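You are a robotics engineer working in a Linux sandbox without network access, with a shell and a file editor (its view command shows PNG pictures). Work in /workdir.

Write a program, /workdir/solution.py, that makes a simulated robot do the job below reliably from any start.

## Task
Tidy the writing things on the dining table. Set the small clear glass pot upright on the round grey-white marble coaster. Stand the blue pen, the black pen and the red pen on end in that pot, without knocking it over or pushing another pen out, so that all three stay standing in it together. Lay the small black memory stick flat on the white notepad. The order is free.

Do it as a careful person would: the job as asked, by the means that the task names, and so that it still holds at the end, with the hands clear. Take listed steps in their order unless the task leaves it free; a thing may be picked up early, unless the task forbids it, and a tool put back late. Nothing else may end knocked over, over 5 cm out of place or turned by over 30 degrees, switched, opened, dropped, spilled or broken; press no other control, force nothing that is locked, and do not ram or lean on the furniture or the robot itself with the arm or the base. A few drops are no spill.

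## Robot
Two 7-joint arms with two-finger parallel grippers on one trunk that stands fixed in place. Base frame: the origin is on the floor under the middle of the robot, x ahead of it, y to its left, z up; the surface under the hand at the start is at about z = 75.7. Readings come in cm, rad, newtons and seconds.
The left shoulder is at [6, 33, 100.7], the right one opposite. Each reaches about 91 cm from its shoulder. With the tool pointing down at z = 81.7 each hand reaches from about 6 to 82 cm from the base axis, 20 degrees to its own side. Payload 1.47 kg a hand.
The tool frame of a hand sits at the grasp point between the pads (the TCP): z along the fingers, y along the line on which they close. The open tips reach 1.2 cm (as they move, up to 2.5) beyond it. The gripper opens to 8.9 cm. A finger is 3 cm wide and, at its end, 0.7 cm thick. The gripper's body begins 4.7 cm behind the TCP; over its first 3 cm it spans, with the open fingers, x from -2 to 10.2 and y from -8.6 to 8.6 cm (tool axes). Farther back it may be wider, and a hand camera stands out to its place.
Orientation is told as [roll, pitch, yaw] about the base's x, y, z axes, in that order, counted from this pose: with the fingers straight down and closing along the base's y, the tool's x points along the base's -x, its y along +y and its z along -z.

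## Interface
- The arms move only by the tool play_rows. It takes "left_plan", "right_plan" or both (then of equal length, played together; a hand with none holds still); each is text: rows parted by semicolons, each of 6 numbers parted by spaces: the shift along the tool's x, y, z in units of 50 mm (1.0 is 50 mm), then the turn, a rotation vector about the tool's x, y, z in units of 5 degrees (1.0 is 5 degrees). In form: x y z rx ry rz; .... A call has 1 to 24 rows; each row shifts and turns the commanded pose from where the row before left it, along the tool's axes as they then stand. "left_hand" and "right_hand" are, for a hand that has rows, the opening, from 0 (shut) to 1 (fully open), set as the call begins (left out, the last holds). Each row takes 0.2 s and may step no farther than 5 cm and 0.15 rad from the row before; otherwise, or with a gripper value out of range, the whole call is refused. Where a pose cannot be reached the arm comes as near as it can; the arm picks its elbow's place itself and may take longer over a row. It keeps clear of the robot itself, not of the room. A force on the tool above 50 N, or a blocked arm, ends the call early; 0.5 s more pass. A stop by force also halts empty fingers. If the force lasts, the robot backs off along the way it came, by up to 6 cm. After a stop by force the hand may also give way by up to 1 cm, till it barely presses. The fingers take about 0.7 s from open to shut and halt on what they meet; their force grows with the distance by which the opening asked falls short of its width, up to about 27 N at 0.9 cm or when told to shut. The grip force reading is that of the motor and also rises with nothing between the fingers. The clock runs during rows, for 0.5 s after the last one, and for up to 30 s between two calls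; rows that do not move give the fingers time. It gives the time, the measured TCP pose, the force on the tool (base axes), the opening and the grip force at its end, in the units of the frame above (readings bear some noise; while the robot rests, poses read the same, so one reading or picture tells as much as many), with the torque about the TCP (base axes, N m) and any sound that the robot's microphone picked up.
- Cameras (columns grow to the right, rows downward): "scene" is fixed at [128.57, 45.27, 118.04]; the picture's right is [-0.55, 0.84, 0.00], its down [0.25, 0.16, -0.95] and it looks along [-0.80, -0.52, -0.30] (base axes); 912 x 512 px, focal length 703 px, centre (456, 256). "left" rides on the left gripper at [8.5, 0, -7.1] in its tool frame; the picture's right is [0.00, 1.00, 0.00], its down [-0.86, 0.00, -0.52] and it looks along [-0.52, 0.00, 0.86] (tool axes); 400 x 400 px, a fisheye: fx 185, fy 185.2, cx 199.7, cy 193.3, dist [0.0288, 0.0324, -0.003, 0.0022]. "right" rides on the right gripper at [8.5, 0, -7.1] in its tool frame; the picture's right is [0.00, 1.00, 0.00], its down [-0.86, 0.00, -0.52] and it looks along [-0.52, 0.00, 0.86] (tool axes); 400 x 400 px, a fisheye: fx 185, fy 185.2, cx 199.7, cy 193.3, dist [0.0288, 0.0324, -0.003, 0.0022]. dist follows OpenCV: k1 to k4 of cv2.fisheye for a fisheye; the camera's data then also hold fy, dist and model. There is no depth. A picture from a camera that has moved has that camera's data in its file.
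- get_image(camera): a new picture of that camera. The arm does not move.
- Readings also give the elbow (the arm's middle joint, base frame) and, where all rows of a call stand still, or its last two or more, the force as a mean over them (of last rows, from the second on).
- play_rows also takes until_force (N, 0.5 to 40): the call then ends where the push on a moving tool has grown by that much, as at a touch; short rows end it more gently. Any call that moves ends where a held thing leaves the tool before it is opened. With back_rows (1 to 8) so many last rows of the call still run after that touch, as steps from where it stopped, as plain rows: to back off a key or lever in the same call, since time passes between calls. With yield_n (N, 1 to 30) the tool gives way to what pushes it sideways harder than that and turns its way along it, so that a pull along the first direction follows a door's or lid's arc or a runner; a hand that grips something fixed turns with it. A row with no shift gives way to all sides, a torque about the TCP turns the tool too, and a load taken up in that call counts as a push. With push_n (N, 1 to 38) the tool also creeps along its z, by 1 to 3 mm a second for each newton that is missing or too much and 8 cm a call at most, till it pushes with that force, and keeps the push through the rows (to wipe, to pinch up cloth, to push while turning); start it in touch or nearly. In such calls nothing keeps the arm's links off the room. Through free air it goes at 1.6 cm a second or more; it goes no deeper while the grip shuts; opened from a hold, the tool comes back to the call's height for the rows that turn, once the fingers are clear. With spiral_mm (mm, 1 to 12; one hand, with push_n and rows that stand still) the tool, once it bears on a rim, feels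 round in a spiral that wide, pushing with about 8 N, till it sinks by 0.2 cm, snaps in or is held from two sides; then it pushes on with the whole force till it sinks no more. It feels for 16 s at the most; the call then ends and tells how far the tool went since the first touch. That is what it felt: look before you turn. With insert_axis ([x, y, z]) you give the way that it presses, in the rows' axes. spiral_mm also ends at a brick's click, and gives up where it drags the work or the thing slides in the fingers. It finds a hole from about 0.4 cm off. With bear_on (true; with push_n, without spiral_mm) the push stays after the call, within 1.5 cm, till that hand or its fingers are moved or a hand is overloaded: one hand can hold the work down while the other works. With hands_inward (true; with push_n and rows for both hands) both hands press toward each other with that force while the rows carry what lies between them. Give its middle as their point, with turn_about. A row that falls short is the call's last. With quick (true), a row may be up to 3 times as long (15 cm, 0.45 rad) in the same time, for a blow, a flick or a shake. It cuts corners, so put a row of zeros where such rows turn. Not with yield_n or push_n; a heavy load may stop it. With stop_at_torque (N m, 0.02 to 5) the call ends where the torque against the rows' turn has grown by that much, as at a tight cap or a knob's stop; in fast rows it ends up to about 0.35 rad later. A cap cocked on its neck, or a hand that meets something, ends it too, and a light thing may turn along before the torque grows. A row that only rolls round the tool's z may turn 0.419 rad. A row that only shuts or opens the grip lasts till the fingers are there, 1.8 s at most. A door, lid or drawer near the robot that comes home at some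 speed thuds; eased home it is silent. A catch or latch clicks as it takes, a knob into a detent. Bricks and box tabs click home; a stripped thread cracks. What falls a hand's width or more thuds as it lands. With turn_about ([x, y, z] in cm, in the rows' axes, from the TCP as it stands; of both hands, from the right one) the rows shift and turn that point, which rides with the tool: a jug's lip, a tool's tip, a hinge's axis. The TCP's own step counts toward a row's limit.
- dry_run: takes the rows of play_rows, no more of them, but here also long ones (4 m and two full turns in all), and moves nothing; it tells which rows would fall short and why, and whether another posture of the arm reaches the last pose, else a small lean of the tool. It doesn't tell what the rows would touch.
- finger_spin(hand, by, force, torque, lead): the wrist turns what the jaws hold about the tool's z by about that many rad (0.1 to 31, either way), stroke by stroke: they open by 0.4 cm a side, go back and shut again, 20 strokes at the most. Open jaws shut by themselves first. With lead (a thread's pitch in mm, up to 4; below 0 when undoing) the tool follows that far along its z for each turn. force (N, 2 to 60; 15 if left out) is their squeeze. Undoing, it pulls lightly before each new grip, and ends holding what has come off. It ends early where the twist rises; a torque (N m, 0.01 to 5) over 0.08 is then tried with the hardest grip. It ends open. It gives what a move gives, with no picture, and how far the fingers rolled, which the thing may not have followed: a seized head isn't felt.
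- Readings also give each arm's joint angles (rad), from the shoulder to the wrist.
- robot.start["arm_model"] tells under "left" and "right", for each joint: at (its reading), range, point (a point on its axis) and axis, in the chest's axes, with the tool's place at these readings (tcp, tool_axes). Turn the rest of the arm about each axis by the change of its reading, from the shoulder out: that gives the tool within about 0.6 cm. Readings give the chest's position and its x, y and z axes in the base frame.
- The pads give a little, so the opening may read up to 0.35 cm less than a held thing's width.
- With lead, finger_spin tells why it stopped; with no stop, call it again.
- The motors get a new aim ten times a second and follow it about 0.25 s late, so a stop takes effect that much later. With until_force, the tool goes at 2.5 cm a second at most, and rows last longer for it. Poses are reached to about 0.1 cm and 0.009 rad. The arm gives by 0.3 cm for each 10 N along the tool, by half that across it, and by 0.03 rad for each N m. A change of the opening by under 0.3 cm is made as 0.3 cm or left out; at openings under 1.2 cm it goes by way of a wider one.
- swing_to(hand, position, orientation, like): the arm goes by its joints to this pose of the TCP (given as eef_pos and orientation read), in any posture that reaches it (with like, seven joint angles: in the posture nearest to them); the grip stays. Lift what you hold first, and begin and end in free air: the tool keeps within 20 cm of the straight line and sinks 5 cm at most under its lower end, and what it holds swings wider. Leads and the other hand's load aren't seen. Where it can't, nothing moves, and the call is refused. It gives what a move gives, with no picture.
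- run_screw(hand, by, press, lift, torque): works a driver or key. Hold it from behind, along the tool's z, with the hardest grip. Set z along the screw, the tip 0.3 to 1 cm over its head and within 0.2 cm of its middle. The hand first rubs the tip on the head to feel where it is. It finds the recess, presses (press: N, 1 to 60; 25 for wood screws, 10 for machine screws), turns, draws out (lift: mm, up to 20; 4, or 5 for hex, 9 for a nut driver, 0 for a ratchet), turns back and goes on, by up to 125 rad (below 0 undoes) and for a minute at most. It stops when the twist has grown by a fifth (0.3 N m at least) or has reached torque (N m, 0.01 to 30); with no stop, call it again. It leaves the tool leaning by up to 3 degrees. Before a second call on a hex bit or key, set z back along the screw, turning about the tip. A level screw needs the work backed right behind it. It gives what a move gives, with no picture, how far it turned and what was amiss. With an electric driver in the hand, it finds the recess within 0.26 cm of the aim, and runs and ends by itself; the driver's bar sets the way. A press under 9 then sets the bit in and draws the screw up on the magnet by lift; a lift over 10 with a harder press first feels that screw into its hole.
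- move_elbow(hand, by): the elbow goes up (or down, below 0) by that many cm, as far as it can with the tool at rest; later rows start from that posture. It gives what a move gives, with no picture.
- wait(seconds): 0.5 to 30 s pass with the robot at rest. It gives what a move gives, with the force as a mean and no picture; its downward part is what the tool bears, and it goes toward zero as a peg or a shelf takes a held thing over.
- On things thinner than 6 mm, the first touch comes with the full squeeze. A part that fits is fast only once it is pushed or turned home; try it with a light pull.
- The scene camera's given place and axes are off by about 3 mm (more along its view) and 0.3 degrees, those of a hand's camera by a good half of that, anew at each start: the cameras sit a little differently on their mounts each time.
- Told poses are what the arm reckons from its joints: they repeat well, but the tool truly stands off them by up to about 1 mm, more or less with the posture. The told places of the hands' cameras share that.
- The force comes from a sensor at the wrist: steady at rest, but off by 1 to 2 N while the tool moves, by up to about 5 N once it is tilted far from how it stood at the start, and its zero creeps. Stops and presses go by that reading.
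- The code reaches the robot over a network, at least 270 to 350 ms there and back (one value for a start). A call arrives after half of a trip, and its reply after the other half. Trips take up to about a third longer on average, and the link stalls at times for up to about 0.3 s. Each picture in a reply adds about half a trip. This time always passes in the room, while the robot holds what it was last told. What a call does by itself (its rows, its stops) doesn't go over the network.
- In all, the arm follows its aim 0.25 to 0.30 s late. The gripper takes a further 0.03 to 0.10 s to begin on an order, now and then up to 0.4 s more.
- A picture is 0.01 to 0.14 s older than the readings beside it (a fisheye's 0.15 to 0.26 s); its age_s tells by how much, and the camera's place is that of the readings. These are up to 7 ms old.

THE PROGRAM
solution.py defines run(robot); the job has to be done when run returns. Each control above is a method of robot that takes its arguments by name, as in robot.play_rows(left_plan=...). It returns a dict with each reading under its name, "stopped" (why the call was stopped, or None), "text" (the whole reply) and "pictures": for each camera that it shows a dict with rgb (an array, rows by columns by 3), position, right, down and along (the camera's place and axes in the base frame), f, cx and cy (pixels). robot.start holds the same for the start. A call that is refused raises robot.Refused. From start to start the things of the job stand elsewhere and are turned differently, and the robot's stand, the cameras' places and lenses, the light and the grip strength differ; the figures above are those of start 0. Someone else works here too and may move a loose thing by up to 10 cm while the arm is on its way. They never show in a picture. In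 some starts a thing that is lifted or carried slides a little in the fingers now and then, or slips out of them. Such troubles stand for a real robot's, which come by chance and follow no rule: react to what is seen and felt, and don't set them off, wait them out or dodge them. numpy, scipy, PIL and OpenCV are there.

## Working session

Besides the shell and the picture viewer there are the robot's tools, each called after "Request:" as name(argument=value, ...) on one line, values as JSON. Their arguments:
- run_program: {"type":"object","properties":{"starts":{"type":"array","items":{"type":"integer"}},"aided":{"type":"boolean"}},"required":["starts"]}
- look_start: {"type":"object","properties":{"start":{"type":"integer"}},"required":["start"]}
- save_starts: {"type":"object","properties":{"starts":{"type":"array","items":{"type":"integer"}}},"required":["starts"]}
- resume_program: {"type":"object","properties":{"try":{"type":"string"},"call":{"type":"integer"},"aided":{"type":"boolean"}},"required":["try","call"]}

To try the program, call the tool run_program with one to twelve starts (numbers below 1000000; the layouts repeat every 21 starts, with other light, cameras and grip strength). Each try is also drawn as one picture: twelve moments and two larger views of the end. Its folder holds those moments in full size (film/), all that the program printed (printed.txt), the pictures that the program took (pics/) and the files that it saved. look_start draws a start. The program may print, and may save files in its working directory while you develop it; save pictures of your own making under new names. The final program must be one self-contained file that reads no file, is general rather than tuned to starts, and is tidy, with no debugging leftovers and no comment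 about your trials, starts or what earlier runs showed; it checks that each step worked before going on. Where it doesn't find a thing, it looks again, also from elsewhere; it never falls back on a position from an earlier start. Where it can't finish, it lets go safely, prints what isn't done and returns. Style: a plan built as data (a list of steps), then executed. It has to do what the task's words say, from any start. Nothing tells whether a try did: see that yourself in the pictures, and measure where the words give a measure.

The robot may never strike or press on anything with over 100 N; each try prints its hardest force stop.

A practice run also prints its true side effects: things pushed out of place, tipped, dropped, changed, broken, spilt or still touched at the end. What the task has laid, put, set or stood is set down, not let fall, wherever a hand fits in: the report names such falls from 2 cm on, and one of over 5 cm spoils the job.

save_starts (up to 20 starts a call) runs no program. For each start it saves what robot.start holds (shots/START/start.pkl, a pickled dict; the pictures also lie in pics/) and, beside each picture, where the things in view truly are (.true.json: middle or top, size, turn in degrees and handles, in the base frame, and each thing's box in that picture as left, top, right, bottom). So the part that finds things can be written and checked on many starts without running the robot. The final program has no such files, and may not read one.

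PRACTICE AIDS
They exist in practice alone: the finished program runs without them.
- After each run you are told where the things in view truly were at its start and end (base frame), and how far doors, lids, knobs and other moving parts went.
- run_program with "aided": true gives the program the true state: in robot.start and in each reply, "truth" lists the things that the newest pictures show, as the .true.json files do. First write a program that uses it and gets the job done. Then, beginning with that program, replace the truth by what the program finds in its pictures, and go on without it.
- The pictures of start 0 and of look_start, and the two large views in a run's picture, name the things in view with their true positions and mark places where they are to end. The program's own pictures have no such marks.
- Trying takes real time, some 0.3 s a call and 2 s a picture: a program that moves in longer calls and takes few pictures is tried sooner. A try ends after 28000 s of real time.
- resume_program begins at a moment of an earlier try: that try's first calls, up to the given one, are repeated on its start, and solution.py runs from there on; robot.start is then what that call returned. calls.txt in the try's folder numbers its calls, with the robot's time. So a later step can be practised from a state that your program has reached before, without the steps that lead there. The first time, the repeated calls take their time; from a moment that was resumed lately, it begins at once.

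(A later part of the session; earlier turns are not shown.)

```bash
cd /workdir && ls -la . parts dev && cat parts/1_head.py
```

```text
.:
total 76
drwxr-xr-x  9 agent agent 4096 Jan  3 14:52 .
drwxr-xr-x 22 root  root  4096 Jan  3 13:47 ..
-rw-r--r--  1 agent agent 1186 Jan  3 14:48 col.py
-rw-r--r--  1 agent agent 1012 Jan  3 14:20 cv.py
drwxr-xr-x  2 agent agent 4096 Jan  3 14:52 dev
-rw-r--r--  1 agent agent 5651 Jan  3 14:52 mock.py
-rw-r--r--  1 agent agent  422 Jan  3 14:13 mont.py
-rw-r--r--  1 agent agent  389 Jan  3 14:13 mont2.py
drwxr-xr-x  2 agent agent 4096 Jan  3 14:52 parts
drwxr-xr-x  2 agent agent 4096 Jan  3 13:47 pics
-rw-r--r--  1 agent agent  946 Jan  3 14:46 por.py
drwxr-xr-x  6 agent agent 4096 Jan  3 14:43 runs
drwxr-xr-x 42 agent agent 4096 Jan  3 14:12 shots
-rw-r--r--  1 agent agent  707 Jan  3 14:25 showlog.py
-rw-r--r--  1 agent agent 4577 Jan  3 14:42 solution.py
drwxr-xr-x  3 agent agent 4096 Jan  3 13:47 start0
drwxr-xr-x  2 agent agent 4096 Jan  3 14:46 v

dev:
total 48
drwxr-xr-x 2 agent agent 4096 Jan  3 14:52 .
drwxr-xr-x 9 agent agent 4096 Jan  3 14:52 ..
-rw-r--r-- 1 agent agent 2230 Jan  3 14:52 aided_eyes.py
-rw-r--r-- 1 agent agent 2231 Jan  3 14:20 base.py
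-rw-r--r-- 1 agent agent 1231 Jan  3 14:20 e1.py
-rw-r--r-- 1 agent agent 4556 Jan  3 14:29 e2.py
-rw-r--r-- 1 agent agent  479 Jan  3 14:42 e3.py
-rw-r--r-- 1 agent agent 1867 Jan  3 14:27 kin.py
-rw-r--r-- 1 agent agent 4098 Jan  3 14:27 lib1.py
-rw-r--r-- 1 agent agent 3007 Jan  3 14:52 logger.py

parts:
total 48
drwxr-xr-x 2 agent agent  4096 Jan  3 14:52 .
drwxr-xr-x 9 agent agent  4096 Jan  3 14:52 ..
-rw-r--r-- 1 agent agent  3344 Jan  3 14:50 1_head.py
-rw-r--r-- 1 agent agent 14605 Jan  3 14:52 3_motion.py
-rw-r--r-- 1 agent agent 19321 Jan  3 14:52 4_job.py
"""Tidy the writing things: stick on the notepad, pot on the coaster, three pens in the pot.

Lengths are in cm and in the base frame, headings and tilts in degrees, joint angles in radians.
The file has four parts: what the things are, how they are seen, how the arms move, and the job.
"""
import math
from dataclasses import dataclass, replace

import cv2
import numpy as np
from scipy.spatial.transform import Rotation

TABLE = 75.7
UP = np.array([0.0, 0.0, 1.0])
PENS = ("blue pen", "black pen", "red pen")

PEN_LENGTH, PEN_RADIUS, PEN_CONE = 12.0, 0.55, 1.7
POT_RADIUS, POT_INSIDE, POT_HEIGHT, POT_FLOOR = 2.9, 2.7, 6.8, 0.7
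COASTER_RADIUS, COASTER_HEIGHT = 5.8, 1.2
STICK_LENGTH, STICK_WIDTH, STICK_HEIGHT, STICK_PLUG = 5.5, 2.0, 1.0, 1.2
PAD_LENGTH, PAD_WIDTH, PAD_HEIGHT = 21.0, 15.0, 0.8

# Upright prisms that cover each thing: half length, half width, rounding all round, height.
SHAPES = {
    "stick": [(STICK_LENGTH / 2, STICK_WIDTH / 2, 0.0, STICK_HEIGHT)],
    "notepad": [(PAD_LENGTH / 2, PAD_WIDTH / 2, 0.0, PAD_HEIGHT)],
    "coaster": [(0.0, 0.0, COASTER_RADIUS, COASTER_HEIGHT)],
    "pot": [(0.0, 0.0, POT_RADIUS, POT_HEIGHT)],
    "bowl": [(0.0, 0.0, 14.5, 12.0), (0.0, 0.0, 13.0, 38.0)],  # the bowl and its tall hook
    **{pen: [(PEN_LENGTH / 2 - PEN_RADIUS, 0.0, PEN_RADIUS, 2 * PEN_RADIUS)] for pen in PENS},
}


class Trouble(Exception):
    """A step did not go as planned and has to be begun anew."""


def bearing(heading):
    """The level unit vector (or vectors) of a heading."""
    angle = np.radians(heading)
    return np.stack([np.cos(angle), np.sin(angle), np.zeros_like(angle)], -1)


def heading_of(vector):
    return math.degrees(math.atan2(vector[1], vector[0]))


def wrapped(angle, period=360.0):
    return (angle + period / 2) % period - period / 2


def level_distance(a, b):
    return np.linalg.norm((np.asarray(a) - np.asarray(b))[..., :2], axis=-1)


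@dataclass
class Place:
    """Where a thing rests: the middle of its underside and the heading of its long side."""
    foot: np.ndarray
    heading: float = 0.0

    def point(self, ahead=0.0, left=0.0, up=0.0):
        return self.foot + ahead * bearing(self.heading) + left * bearing(self.heading + 90) + up * UP

    def local(self, point):
        offset = point - self.foot
        return offset @ bearing(self.heading), offset @ bearing(self.heading + 90)


@dataclass
class Rod:
    """A pen that does not lie on the table: its lower end and the direction to its other end."""
    end: np.ndarray
    axis: np.ndarray
    tip_down: bool = True

    def spheres(self, count=23):
        along = np.linspace(PEN_RADIUS, PEN_LENGTH - PEN_RADIUS, count)[:, None]
        return np.column_stack([self.end + along * self.axis, np.full(count, PEN_RADIUS)])


def covers(name, place, point, margin=0.0):
    """Whether a point lies over the named thing, at least the margin inside its outline."""
    half_length, half_width, rounding, _ = SHAPES[name][0]
    beyond = np.abs(place.local(point)) - (half_length, half_width)
    return np.linalg.norm(np.maximum(beyond, 0)) + min(beyond.max(), 0) - rounding <= -margin


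def finger_reach(width):
    """How far the fingertips stand out beyond the TCP at this opening."""
    return float(np.interp(width, [0.0, 1.1, 2.2, 3.6, 5.3, 7.1, 8.9], [2.4, 2.47, 2.48, 2.39, 2.19, 1.79, 1.19]))
```

```bash
cd /workdir && cat parts/3_motion.py
```

```text
# ---------------------------------------------------------------- moving

FULL_OPENING = 8.9
FINGER_HALF_WIDTH = 1.5
TOOL_DOWN = np.diag([-1.0, 1.0, -1.0])
PLATE_SPHERES = 8
POSTURE_SEEDS = np.array([[0.4, 0.4, 0.0, 1.9, roll, bend, spin]
                          for roll, bend in ((-1.8, 0.8), (0.0, 0.8), (1.8, 0.8), (0.0, -0.6))
                          for spin in (-1.8, 1.8)])


def tool_frame(heading, tilt):
    """Tool axes with the camera's side toward a heading and the fingers tilted that way from straight down."""
    ahead, angle = bearing(float(heading)), math.radians(tilt)
    x = math.cos(angle) * ahead + math.sin(angle) * UP
    z = math.sin(angle) * ahead - math.cos(angle) * UP
    return np.column_stack([x, np.cross(z, x), z])


def hand_spheres(width):
    """Spheres (x, y, z, radius in tool axes) that cover the hand; the thin finger plates come first."""
    tip, half, sides = finger_reach(width), width / 2, (-1, 1)
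    plates = [(x, s * (half + 0.35), tip - 0.35, 0.35) for x in (-1.15, -0.4, 0.4, 1.15) for s in sides]
    shanks = [(x, s * (half + 0.7), tip - z, 0.75) for x in (-0.8, 0.8) for z in (1.7, 2.9, 4.1) for s in sides]
    links = [(0, s * y, tip - z, 1.8) for y, z in ((half + 2, 5.2), (4.1 + 0.35 * width, 7.6)) for s in sides]
    body = [(0.8, y, z, 3.3) for y in (-2.6, 0, 2.6) for z in (-7.2, -10.5)] + [(-4.2, 0, -10, 3.0)]
    wrist = [(0, 0, z, 5.5) for z in (-14, -18, -22, -26)]
    camera = [(9, 0, -7.8, 2.7), (6, 0, -10.3, 1.7)]
    return np.array(plates + shanks + links + body + wrist + camera)


def placed(spheres, position, frame):
    """Spheres given in tool axes, at one or many tool poses."""
    centres = np.asarray(position)[..., None, :] + spheres[:, :3] @ np.swapaxes(frame, -1, -2)
    return np.concatenate([centres, np.broadcast_to(spheres[:, 3:], centres.shape[:-1] + (1,))], -1)


def sphere_gaps(spheres, others):
    """For each sphere, the distance to the nearest of the other spheres."""
    a, b = spheres[..., :3], others[:, :3]
    squares = (a * a).sum(-1)[..., None] - 2 * a @ b.T + (b * b).sum(-1)
    return (np.sqrt(np.maximum(squares, 0)) - others[:, 3]).min(-1) - spheres[..., 3]


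class Obstacles:
    """What a hand has to keep off: things on the table as prisms, anything else as spheres."""

    def __init__(self, places, spheres):
        self.prisms = [(place, shape) for name, place in places.items() for shape in SHAPES[name]]
        self.spheres = spheres

    def gaps(self, spheres):
        """For each sphere, the distance to the nearest obstacle (the table itself apart)."""
        gaps = sphere_gaps(spheres, self.spheres)
        for place, (half_length, half_width, rounding, height) in self.prisms:
            ahead, left = place.local(spheres[..., :3])
            ahead, left = np.abs(ahead) - half_length, np.abs(left) - half_width
            aside = np.hypot(np.maximum(ahead, 0), np.maximum(left, 0)) - rounding
            above = spheres[..., 2] - place.foot[2] - height
            gaps = np.minimum(gaps, np.hypot(np.maximum(aside, 0), np.maximum(above, 0)) - spheres[..., 3])
        return gaps


class Chain:
    """The kinematics of one arm, for many postures at once."""

    def __init__(self, model, chest):
        self.rest = np.array(model["at"])
        self.low, self.high = np.array(model["range"]).T
        self.points = np.array(model["point"]) + chest
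        self.axes = np.array(model["axis"]) / np.linalg.norm(model["axis"], axis=1, keepdims=True)
        self.cross = np.array([np.cross(np.eye(3), axis) for axis in self.axes])
        self.tcp = np.array(model["tcp"]) + chest
        self.frame = Rotation.from_matrix(np.array(model["tool_axes"]).T).as_matrix()

    def forward(self, joints):
        """TCP, tool axes, and a point and the axis of each joint."""
        angles = (np.atleast_2d(joints) - self.rest)[..., None, None]
        turns = np.eye(3) + np.sin(angles) * self.cross + (1 - np.cos(angles)) * (self.cross @ self.cross)
        turn, shift = np.broadcast_to(np.eye(3), (len(turns), 3, 3)), np.zeros((len(turns), 3))
        points, axes = [], []
        for joint in range(7):
            points.append(turn @ self.points[joint] + shift)
            axes.append(turn @ self.axes[joint])
            turn = turn @ turns[:, joint]
            shift = points[-1] - turn @ self.points[joint]
        return turn @ self.tcp + shift, turn @ self.frame, np.stack(points, 1), np.stack(axes, 1)

    def solve(self, positions, frames, seeds, rounds):
        """Postures near the seeds that reach the poses with the elbow up, and which of them do."""
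        joints = np.array(seeds, float)
        for left in range(rounds, 0, -1):
            tcp, frame, points, axes = self.forward(joints)
            turn = Rotation.from_matrix(frames @ frame.transpose(0, 2, 1)).as_rotvec()
            error = np.concatenate([(positions - tcp) / 30, turn], 1)
            effect = np.concatenate([np.cross(axes, tcp[:, None] - points) / 30, axes], 2)
            wish = np.zeros_like(joints)
            if left > 6:
                wish = 0.5 * (np.clip(joints, self.low + 0.3, self.high - 0.3) - joints)
                wish[:, 2] -= 0.2 * joints[:, 2]
            missing = error - np.einsum("nj,njk->nk", wish, effect)
            damped = effect.transpose(0, 2, 1) @ effect + 5e-4 * np.eye(6)
            step = wish + (effect @ np.linalg.solve(damped, missing[..., None]))[..., 0]
            step /= np.maximum(np.abs(step).max(1, keepdims=True) / 0.4, 1)
            joints = np.clip(joints + step, self.low + 0.1, self.high - 0.1)
        return joints, np.linalg.norm(error, axis=1) < 0.004

    def spheres(self, joints, hand):
        """Spheres that cover the hand, the wrist joint and the forearm."""
        tcp, frame, points, _ = self.forward(joints)
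        share = np.linspace(0, 1, 6)[:, None]
        forearm = points[:, 5, None] + share * (points[:, 3] - points[:, 5])[:, None]
        forearm = np.concatenate([forearm, np.full(forearm.shape[:2] + (1,), 7.0)], -1)
        return np.concatenate([placed(hand, tcp, frame), forearm], 1)

    def strain(self, joints):
        """A cost for postures near a joint's end, a straight wrist, or a stretched or folded elbow."""
        room = np.minimum(joints - self.low, self.high - joints).min(1)
        wrist, elbow = np.abs(joints[:, 5]), joints[:, 3]
        shortfalls = [0.35 - room, 0.35 - wrist, 0.55 - elbow, elbow - 2.6, 0.3 * (np.abs(joints[:, 2]) - 0.3)]
        return 3 * np.maximum(shortfalls, 0).sum(0)


@dataclass
class Way:
    """One way to do something: fixed tool axes and the points that the TCP passes in straight lines."""
    frame: np.ndarray
    points: list
    cost: float = 0.0
    width: float = FULL_OPENING
    detail: object = None
    arm: object = None
    joints: np.ndarray = None


class Arm:
    """One arm with its hand and camera."""

    def __init__(self, rig, side):
        self.rig, self.side = rig, side
        self.outward = 1 if side == "left" else -1
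        self.chain = Chain(rig.reading["arm_model"][side], np.array(rig.reading["chest position"]))
        self.load = np.zeros((0, 4))  # spheres over what it holds, in tool axes

    def read(self, name):
        return np.array(self.rig.reading[f"{self.side}_{name}"], float)

    @property
    def position(self):
        return self.read("eef_pos")

    @property
    def frame(self):
        return Rotation.from_euler("xyz", self.read("orientation")).as_matrix() @ TOOL_DOWN

    @property
    def joints(self):
        return self.read("joint angles")

    @property
    def width(self):
        return float(self.read("gripper_width"))

    def look(self):
        picture = self.rig.robot.get_image(camera=self.side)["pictures"][self.side]
        return View(picture, self.position, self.frame, self.width)

    def play(self, rows, opening=None, **options):
        """Play rows of shifts (cm) and turns (rad) in tool axes; tell whether they ran to their end."""
        if opening is not None:
            options[f"{self.side}_hand"] = min(opening / FULL_OPENING, 1.0)
        rows = np.array(rows) / ([5.0] * 3 + [math.radians(5)] * 3)
        for first in range(0, len(rows), 24):
            text = "; ".join(" ".join(f"{value:.4f}" for value in row) for row in rows[first:first + 24])
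            if self.rig.call("play_rows", **{f"{self.side}_plan": text}, **options)["stopped"]:
                return False
        return True

    def slide(self, *points, frame=None, step=2.5, **options):
        """Move the TCP in straight lines through the points; tell whether it got to the last one."""
        here, axes, rows = self.position, self.frame, []
        for point in points:
            turn = np.zeros(3) if frame is None else Rotation.from_matrix(axes.T @ frame).as_rotvec()
            count = math.ceil(max(np.linalg.norm(point - here) / step, np.linalg.norm(turn) / 0.1, 1))
            for _ in range(count):
                rows.append([*axes.T @ (point - here) / count, *turn / count])
                axes = axes @ Rotation.from_rotvec(turn / count).as_matrix()
            here = point
        return self.play(rows, **options) and np.linalg.norm(self.position - here) < 0.6

    def feel(self, point, frame=None, force=2.5):
        """Move slowly toward a point, and stop at a touch."""
        return self.slide(point, frame=frame, step=0.5, until_force=force)

    def grip(self, opening):
        self.play([np.zeros(6)], opening=opening)

    def swing(self, joints):
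        """Go by the joints to a posture, in halves where the tool would stray far from the straight line."""
        path = self.chain.forward(np.linspace(self.joints, joints, 13))[0]
        stray = np.linalg.norm(path - np.linspace(path[0], path[-1], 13), axis=1).max()
        if stray > 15 or path[:, 2].min() < min(path[0, 2], path[-1, 2]) - 3.5:
            self.swing((self.joints + joints) / 2)
            self.swing(joints)
            return
        tcp, frame, _, _ = self.chain.forward(joints)
        orientation = Rotation.from_matrix(frame[0] @ TOOL_DOWN).as_euler("xyz")
        self.rig.call("swing_to", hand=self.side, position=tcp[0].tolist(), orientation=orientation.tolist(),
                      like=joints.tolist())
        if np.linalg.norm(self.position - tcp[0]) > 1.5:
            raise Trouble(f"the {self.side} arm was stopped on its way")

    def clearance(self, joints, width, obstacles):
        """For each posture, the least gap between the arm with its load and the obstacles or the table."""
        spheres = self.chain.spheres(joints, np.vstack([hand_spheres(width), self.load]))
        return np.minimum(obstacles.gaps(spheres), spheres[..., 2] - spheres[..., 3] - TABLE).min(1)

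    def route(self, goal, obstacles):
        """Postures that lead clear of the obstacles to the goal, raising the arm where needed; or None."""
        start = self.joints
        margin = min(3.0, 0.8 * self.clearance([start, goal], self.width, obstacles).min())
        routes = [[goal]]
        for angle in (0.15, 0.3, 0.5):
            lift = np.array([0, -angle, 0, 0, 0, 0, 0])
            routes += [[(start + goal) / 2 + lift, goal], [start + lift, goal], [goal + lift, goal],
                       [start + lift, goal + lift, goal]]
        for route in routes:
            legs = [np.linspace(a, b, 3 + int(np.abs(b - a).max() / 0.05)) for a, b in zip([start] + route, route)]
            if self.clearance(np.vstack(legs), self.width, obstacles).min() >= min(margin, 3.0) - 0.05:
                return route
        return None

    def rate(self, ways, obstacles, from_here=False):
        """The ways that this arm can follow clear of the obstacles, each with its first posture and full cost."""
        if not ways:
            return []
        seeds = self.joints[None] if from_here else np.vstack([POSTURE_SEEDS, self.joints])
        owner = np.repeat(np.arange(len(ways)), len(seeds))
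        frames, points = np.array([way.frame for way in ways]), np.array([way.points for way in ways])
        first, good = self.chain.solve(points[owner, 0], frames[owner], np.tile(seeds, (len(ways), 1)),
                                       6 if from_here else 36)
        owner, first = owner[good], first[good]
        joints, strain = first, self.chain.strain(first)
        for leg in range(1, points.shape[1]):
            count = math.ceil(np.linalg.norm(points[:, leg] - points[:, leg - 1], axis=1).max() / 5 + 0.01)
            for share in np.arange(1, count + 1) / count:
                if not len(owner):
                    return []
                aims = (1 - share) * points[owner, leg - 1] + share * points[owner, leg]
                after, good = self.chain.solve(aims, frames[owner], joints, 6)
                good &= np.abs(after - joints).max(1) < 0.6
                strain = np.maximum(strain, self.chain.strain(after))
                forearm = self.chain.spheres(after, np.zeros((0, 4)))
                good &= np.minimum(obstacles.gaps(forearm), forearm[..., 2] - forearm[..., 3] - TABLE).min(1) > 0.5
                owner, first, joints, strain = owner[good], first[good], after[good], strain[good]
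        costs = strain + 0.08 * np.abs(first - self.joints).sum(1)
        best = {index: row for row in np.argsort(-costs) for index in [owner[row]]}
        return [replace(ways[index], cost=ways[index].cost + costs[row], arm=self, joints=first[row])
                for index, row in best.items()]


class Rig:
    """The robot: its latest readings and its two arms."""

    def __init__(self, robot):
        self.robot, self.reading = robot, robot.start
        self.arms = [Arm(self, "left"), Arm(self, "right")]

    def call(self, control, **arguments):
        try:
            self.reading = getattr(self.robot, control)(**arguments)
        except self.robot.Refused as refusal:
            raise Trouble(f"the robot refused {control}: {refusal}") from refusal
        return self.reading

    def other(self, arm):
        return self.arms[arm is self.arms[0]]

    def spheres_to_avoid(self, arm, joints=None):
        """An arm, as it stands or in the given posture, both arms' columns and the mast between them."""
        moving = arm.chain.spheres(arm.joints if joints is None else joints, hand_spheres(arm.width))[0]
        columns = [(*each.chain.points[0, :2], z, 6.5) for each in self.arms for z in range(74, 102, 5)]
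        mast = [(0, 0, z, 4.0) for z in range(74, 140, 5)]
        return np.vstack([moving[-16:] + [0, 0, 0, 3], moving[:2] + [0, 0, 0, 6], columns, mast])
```

```bash
cd /workdir && cat parts/4_job.py
```

```text
# ---------------------------------------------------------------- the job

CAMERA_IN_TOOL = np.array([8.5, 0.0, -7.1])
SURVEY_HEIGHT = 32.0
PARK_SPOT = (38.0, 34.0)  # y to each arm's own side
SURVEY_SPOT = (62.0, 14.0)
SEARCH_SPOTS = ((42, 8), (70, 0), (48, 24), (48, -26), (70, -26), (28, -8), (66, 26), (28, 24))
CARRY_HEIGHT = 3.0
RELEASE_WIDTH = 2.4
TRIES = 5


@dataclass
class Grasp:
    """A grip, relative to the thing: the tool's point `hold` comes to the thing's point `anchor`."""
    turn: float
    tilt: float
    width: float
    anchor: tuple
    hold: tuple
    grip_width: float
    cost: float = 0.0

    def pose(self, place):
        frame = tool_frame(place.heading + self.turn, self.tilt)
        return place.point(*self.anchor) - frame @ self.hold, frame


def pinch(turn, tilt, width, behind, aside, grip_width, cost):
    """A grip on a flat thing, with the fingertips' lowest edge on the table, `behind` the thing's middle."""
    anchor = -behind * bearing(turn) + aside * bearing(turn + 90.0)
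    return Grasp(turn, tilt, width, tuple(anchor), (-FINGER_HALF_WIDTH, 0, finger_reach(width)), grip_width, cost)


def grasps_for(name):
    """All the grips that are worth trying on a thing; the cheaper the better."""
    if name == "pot":
        return [Grasp(turn, tilt, FULL_OPENING, (0, 0, POT_HEIGHT - 2.1), (0, 0, 0), 2 * POT_RADIUS, tilt / 25)
                for turn in range(0, 360, 20) for tilt in (0, 15, 30)]
    if name == "stick":
        across = [(turn, 4.2, STICK_WIDTH, 0.0) for turn in (0, 180)]
        lengthwise = [(turn, 7.3, STICK_LENGTH, 0.3) for turn in (90, 270)]
        return [pinch(turn, tilt, width, behind, 0, grip_width, cost + tilt / 60)
                for turn, width, grip_width, cost in across + lengthwise
                for tilt, behind in ((0, 1.5), (15, 0.85), (25, 0.45), (35, 0.2), (45, 0.0))]
    ends = ((0, PEN_LENGTH / 2 - 0.5, 0.0), (0, PEN_LENGTH / 2 - 1.5, 0.6), (180, PEN_LENGTH / 2 - PEN_CONE, 1.2))
    jaws = ((3.0, 0.0, 0.0), (2.1, 0.0, 0.4), (2.4, 0.35, 0.5), (2.4, -0.35, 0.5))
    return [pinch(turn, tilt, width, behind, aside, 2 * PEN_RADIUS, end_cost + jaw_cost + tilt_cost)
            for turn, behind, end_cost in ends for width, aside, jaw_cost in jaws
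            for tilt, tilt_cost in ((10, 0.0), (20, 0.4), (0, 0.5), (30, 1.5))]


def has_moved(name, before, after, distance):
    turned = abs(wrapped(after.heading - before.heading)) if name in PENS + ("stick",) else 0.0
    return level_distance(before.foot, after.foot) > distance or turned > 10 * distance


class Job:
    """What is known of the table, and the things that the robot can do there."""

    def __init__(self, robot):
        self.rig = Rig(robot)
        self.places = {}  # things that rest on the table, the coaster or the notepad
        self.potted = {}  # pens that stand in the pot
        self.parked = {}  # the posture in which each arm waits
        self.eyes = Eyes(self.places)

    # ---- choosing and making moves

    def obstacles(self, arm, without=(), other_parked=False):
        other = self.rig.other(arm)
        spheres = self.rig.spheres_to_avoid(other, self.parked.get(other) if other_parked else None)
        places = {name: place for name, place in self.places.items() if name not in without}
        return Obstacles(places, np.vstack([spheres] + [rod.spheres() for rod in self.potted.values()]))

    def rank(self, ways, arms, without=(), from_here=False):
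        """The ways that one of the arms can follow without touching anything, the best first."""
        ranked = []
        for arm in arms:
            obstacles, free = self.obstacles(arm, without, other_parked=not from_here), []
            for way in ways:
                legs = [np.linspace(a, b, 2 + int(np.linalg.norm(b - a) / 1.5))
                        for a, b in zip(way.points, way.points[1:] or way.points)]
                spheres = placed(hand_spheres(way.width), np.vstack(legs) + 0.3 * UP, way.frame)
                gap = obstacles.gaps(spheres).min()
                if gap > 0.05 and (spheres[..., 2] - spheres[..., 3])[:, PLATE_SPHERES:].min() > TABLE:
                    free.append(replace(way, cost=way.cost + 2 * max(0.8 - gap, 0)))
            ranked += arm.rate(free, obstacles, from_here)
        return sorted(ranked, key=lambda way: way.cost)

    def begin(self, ways, purpose):
        """Bring an arm to the beginning of the best way that it can get to, the other arm being parked."""
        for way in ways[:8]:
            self.park(self.rig.other(way.arm))
            if self.travel(way.arm, way.joints):
                return way
        raise Trouble(f"no clear way to {purpose}")

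    def travel(self, arm, joints):
        route = arm.route(joints, self.obstacles(arm))
        for posture in route or ():
            arm.swing(posture)
        return route is not None

    def park(self, arm):
        if arm not in self.parked:
            spot = np.array([PARK_SPOT[0], PARK_SPOT[1] * arm.outward, TABLE])
            ways = self.rank(self.viewpoints(spot, SURVEY_HEIGHT, headings=(0, -20, 20)), [arm])
            if not ways:
                raise Trouble(f"no place to park the {arm.side} arm")
            self.parked[arm] = ways[0].joints
        if np.linalg.norm(arm.chain.forward(self.parked[arm])[0][0] - arm.position) > 2:
            if not self.travel(arm, self.parked[arm]):
                raise Trouble(f"no clear way to park the {arm.side} arm")

    # ---- looking

    @staticmethod
    def viewpoints(spot, height, headings=range(0, 360, 30)):
        """Ways to hold a camera at a height over a spot."""
        frames = [(tool_frame(heading, tilt), abs(tilt - 12) / 30) for heading in headings for tilt in (0, 12, 28)]
        return [Way(frame, [spot + height * UP - frame @ CAMERA_IN_TOOL], cost) for frame, cost in frames]

    def look_down_on(self, spot, height=22.0):
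        """A picture from above a spot, or from as near to that as an arm can come."""
        ways = []
        for back, up in ((0, 0), (5, 0), (10, 4), (18, 8)):
            over = np.array([spot[0] - back, spot[1], TABLE])
            ways += [replace(way, cost=way.cost + back / 4) for way in self.viewpoints(over, height + up)]
        ways = self.rank(ways, self.rig.arms)
        for way in ways:
            way.cost += 0.01 * np.linalg.norm(way.arm.position - spot)
        return self.begin(sorted(ways, key=lambda way: way.cost), "look at the table").arm.look()

    def survey(self):
        """Look over the whole table with both hand cameras, and note where everything is."""
        left, right = self.rig.arms
        views = [View(self.rig.reading["pictures"][arm.side], arm.position, arm.frame, arm.width)
                 for arm in self.rig.arms]
        self.eyes.note_bowl(views)
        for arm, stops in ((left, ("out", "park")), (right, ("park", "out"))):
            for stop in stops:
                if stop == "park":
                    self.park(arm)
                else:
                    spot = np.array([SURVEY_SPOT[0], SURVEY_SPOT[1] * arm.outward, TABLE])
                    ways = self.rank(self.viewpoints(spot, SURVEY_HEIGHT, headings=(0, -20, 20)), [arm])
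                    any(self.travel(arm, way.joints) for way in ways)
                views.append(arm.look())
        self.eyes.note_all(views)

    def observe(self, name, view, reach=14.0):
        """Look for a thing round its last place; note and return where it is, or None."""
        seen = self.eyes.find(name, [view], self.places[name].foot, reach)
        if seen:
            self.places[name] = seen
        return seen

    def locate(self, name, hint=None):
        """Find a thing anew: first where it was or should be, then all over the table."""
        last = self.places.pop(name, None)
        hints = [spot for spot in (hint, last and last.foot) if spot is not None]
        for spot in hints + list(SEARCH_SPOTS):
            seen = self.eyes.find(name, [self.look_down_on(np.array([*spot[:2], TABLE]), 26.0)], spot, 28.0)
            if seen:
                self.places[name] = seen
                return seen
        raise Trouble(f"the {name} is nowhere to be seen")

    def known(self, name):
        return self.places.get(name) or self.locate(name)

    # ---- taking and putting down

    def take(self, name, ways_for):
        """Come down on a thing in stages, looking each time, and grip it. Returns the way and its grasp."""
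        stages = (11.0, 7.0, 4.3) if name == "pot" else (9.0, 5.0, 2.3)
        for _ in range(TRIES):
            aim = self.known(name)
            way = self.begin(ways_for(aim, stages[0]), f"take the {name}")
            arm, grasp = way.arm, way.detail
            for next_height in stages[1:] + (None,):
                seen = self.observe(name, arm.look())
                if not seen or has_moved(name, aim, seen, 1.5 if next_height == stages[1] else 0.7):
                    break
                aim = seen
                point, frame = grasp.pose(aim)
                if next_height:
                    arm.slide(point + next_height * UP, frame=frame, step=1.5, opening=grasp.width)
                elif self.close_on(arm, name, grasp):
                    return way
            self.withdraw(arm, max(grasp.pose(aim)[0][2] + stages[0] - arm.position[2], 0))
            if not seen:
                self.locate(name)
        raise Trouble(f"could not get hold of the {name}")

    def close_on(self, arm, name, grasp):
        """Go down the last bit by touch and shut the fingers; tell whether they hold the thing."""
        point, frame = grasp.pose(self.places[name])
        if level_distance(point, arm.position) > 0.25:
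            arm.slide(np.array([*point[:2], arm.position[2]]), frame=frame)
        if name == "pot":
            if not arm.feel(point, frame):
                return False
        else:
            arm.feel(point - 0.6 * UP, frame)
            if arm.position[2] - point[2] > 0.45:
                return False
            growth = (finger_reach(grasp.grip_width) - finger_reach(grasp.width)) * -frame[2, 2]
            if growth > 0.15:
                arm.slide(arm.position + (growth + 0.05) * UP)
        arm.grip(0.0)
        if abs(arm.width - grasp.grip_width) < 0.45:
            return True
        arm.grip(grasp.width)
        return False

    def withdraw(self, arm, height):
        if height > 0.5:
            arm.slide(arm.position + height * UP)

    def check_hold(self, arm, name, grasp):
        """Raise trouble if the thing has left the fingers; it is then to be looked for under the hand."""
        if arm.width < grasp.grip_width - 0.5:
            arm.load = arm.load[:0]
            self.places[name] = Place(np.array([*arm.position[:2], TABLE]))
            self.withdraw(arm, TABLE + 14 - arm.position[2])
            self.locate(name)
            raise Trouble(f"the {name} slipped out of the fingers")

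    def spots_on(self, target):
        """Points on top of the target where a thing may be put, each with its cost."""
        place, height = self.places[target], SHAPES[target][0][3]
        steps = [(0, 0)] + ([(a, b) for a in (-5, 5) for b in (-2.5, 2.5)] if target == "notepad" else [])
        return [(place.point(a, b, height), math.hypot(a, b) / 5) for a, b in steps]

    def put(self, name, target):
        """Take a thing and set it down on a flat target, carrying it low and level."""
        def ways_for(place, hover):
            ways = []
            for grasp in grasps_for(name):
                point, frame = grasp.pose(place)
                for spot, cost in self.spots_on(target):
                    end = point + spot - place.foot
                    high = TABLE + CARRY_HEIGHT - place.foot[2] + point[2]
                    points = [point + hover * UP, point, np.array([*point[:2], high]), np.array([*end[:2], high]),
                              end, end + hover * UP]
                    ways.append(Way(frame, points, grasp.cost + cost, grasp.width, grasp))
            return self.rank(ways, self.rig.arms, without=(name,))

        self.known(target)
        way = self.take(name, ways_for)
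        arm, grasp, start = way.arm, way.detail, self.places.pop(name)
        offset = arm.position - start.foot
        high = TABLE + CARRY_HEIGHT + offset[2]
        arm.slide(np.array([*arm.position[:2], high]), step=1.0)
        self.check_hold(arm, name, grasp)
        for _ in range(TRIES):
            aim = self.places[target]
            ends = [(spot + offset, cost) for spot, cost in self.spots_on(target)]
            ways = [Way(arm.frame, [arm.position, np.array([*end[:2], high]), end], cost, arm.width)
                    for end, cost in ends]
            ways = self.rank(ways, [arm], from_here=True)
            if not ways:
                break
            _, over, end = ways[0].points
            arm.slide(over)
            self.check_hold(arm, name, grasp)
            seen = self.observe(target, arm.look(), 12.0)
            if not seen:
                break
            if level_distance(seen.foot, aim.foot) > 1.5:
                continue
            end = end + seen.foot - aim.foot
            touched = not arm.feel(end - 0.6 * UP)
            self.check_hold(arm, name, grasp)
            if touched:
                self.let_go(arm, name, grasp, Place(arm.position - offset, start.heading))
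                return
            arm.slide(np.array([*arm.position[:2], high]))
        arm.slide(np.array([*start.foot[:2], TABLE + CARRY_HEIGHT]) + offset)
        arm.feel(start.foot + offset - 0.6 * UP)
        self.let_go(arm, name, grasp, start)
        self.locate(target)
        raise Trouble(f"the {target} was not where the {name} was brought")

    def let_go(self, arm, name, grasp, place):
        arm.grip(grasp.width)
        self.places[name] = place
        self.withdraw(arm, 9.0)

    # ---- pens

    def ways_into_pot(self, held, headings):
        """Ways to lower a held pen (a Rod in tool axes) into the pot, leaning away from the hand.

        Let go there, it tips against the far side of the rim. For each heading of that lean, its
        lower end goes where the pen and the fingers keep farthest from the glass and the other pens.
        """
        floor = self.places["pot"].point(up=POT_FLOOR)
        depth = POT_HEIGHT - POT_FLOOR
        rim = np.column_stack([floor + depth * UP + 2.8 * bearing(np.arange(0, 360, 8.0)), np.full(45, 0.1)])
        others = np.vstack([rim] + [rod.spheres() for rod in self.potted.values()])
        tilt_in_hand = math.degrees(math.atan2(-held.axis[2], -held.axis[0]))
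        hand = hand_spheres(RELEASE_WIDTH)
        steps = [(a, b) for a in np.arange(-1.8, 0.1, 0.3) for b in np.arange(-1.8, 1.9, 0.3) if math.hypot(a, b) < 2]
        ways = []
        for heading in headings:
            for lean in (10.0, 18.0):
                frame = tool_frame(heading + 180, lean + tilt_in_hand - 90)
                axis = frame @ held.axis
                ends = floor + np.array(steps) @ [bearing(heading), bearing(heading + 90.0)]
                tcps = ends - frame @ held.end
                pen = placed(held.spheres(), tcps, frame)
                wall = POT_INSIDE - level_distance(pen, floor) - PEN_RADIUS
                room = np.minimum(np.where(pen[..., 2] < floor[2] + depth, wall, 9), sphere_gaps(pen, others)).min(1)
                fingers = placed(hand, tcps[:, None] + np.arange(0, 7, 2.0)[:, None] * axis, frame)
                room = np.minimum(room, sphere_gaps(fingers, others).min((1, 2)) - 0.2)
                worth = np.minimum(room, 0.9) - 0.05 * np.array(steps)[:, 0]
                best = worth.argmax()
                if room[best] > -0.15:
                    spread = sum(abs(wrapped(heading - heading_of(rod.axis))) for rod in self.potted.values())
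                    cost = -5 * worth[best] + spread / 150 + (0 if self.potted else abs(wrapped(heading)) / 60)
                    points = [tcps[best] + along * axis for along in (13.0, depth + 1.5, 0.0)]
                    ways.append(Way(frame, points, cost, RELEASE_WIDTH, (heading, room[best])))
        return ways

    def stand(self, name, _target):
        """Pinch a pen near one end, turn it upright, lower it to the pot's floor and let it lean."""
        all_headings = range(-180, 180, 15)

        def ways_for(place, hover):
            ways = []
            for grasp in grasps_for(name):
                point, frame = grasp.pose(place)
                ways.append(Way(frame, [point + hover * UP, point], grasp.cost, grasp.width, grasp))
            return self.rank(ways, self.rig.arms, without=(name,))

        way = self.take(name, ways_for)
        arm, grasp, start = way.arm, way.detail, self.places.pop(name)
        ahead = arm.frame.T @ bearing(start.heading + grasp.turn) * [1, 0, 1]
        middle = arm.frame.T @ (start.point(up=PEN_RADIUS) - arm.position) * [1, 0, 1]
        held = Rod(middle + PEN_LENGTH / 2 * ahead, -ahead / np.linalg.norm(ahead), grasp.turn == 0)
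        arm.load = held.spheres(9)
        arm.slide(arm.position + 9 * UP)
        self.check_hold(arm, name, grasp)
        try:
            way = self.begin(self.rank(self.ways_into_pot(held, all_headings), [arm], without=("pot",)), "the pot")
        finally:
            self.check_hold(arm, name, grasp)
        for stage in (1, 2):
            view = arm.look()
            self.observe("pot", view)
            held = self.eyes.find_held(name, view, held)
            ways = self.ways_into_pot(held, [way.detail[0]])
            way = min(ways, key=lambda each: each.cost + 10 * np.linalg.norm(each.frame - way.frame))
            print(name, arm.side, way.detail)
            if stage == 1:
                arm.slide(way.points[1], frame=way.frame, step=1.5)
            else:
                arm.feel(way.points[2] - 0.8 * UP, way.frame, force=1.5)
            self.check_hold(arm, name, grasp)
        arm.grip(RELEASE_WIDTH)
        arm.load = arm.load[:0]
        back = arm.position - 3 * arm.frame[:, 2] + 1.5 * UP
        arm.slide(back, back + 7 * UP, step=1.5)
        self.potted[name] = Rod(self.places["pot"].point(up=POT_FLOOR), UP)
        self.look_into_pot()

    def look_into_pot(self):
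        view = self.look_down_on(self.places["pot"].foot, 24.0)
        self.observe("pot", view)
        for name in list(self.potted):
            self.potted[name] = self.eyes.find_potted(name, [view])
            if not self.potted[name]:
                del self.potted[name]


def run(robot):
    job = Job(robot)
    job.survey()
    for name, target in (("stick", "notepad"), ("pot", "coaster")):
        for _ in range(3):
            try:
                job.put(name, target)
                job.look_down_on(job.places[name].foot)
                break
            except Trouble as trouble:
                print(trouble)
    job.observe("pot", job.look_down_on(job.places["pot"].foot))
    for name in sorted(PENS, key=lambda pen: level_distance(job.places[pen].foot, job.places["pot"].foot)):
        for _ in range(3):
            try:
                job.stand(name, "pot")
                break
            except Trouble as trouble:
                print(trouble)
    for arm in job.rig.arms:
        job.park(arm)
```

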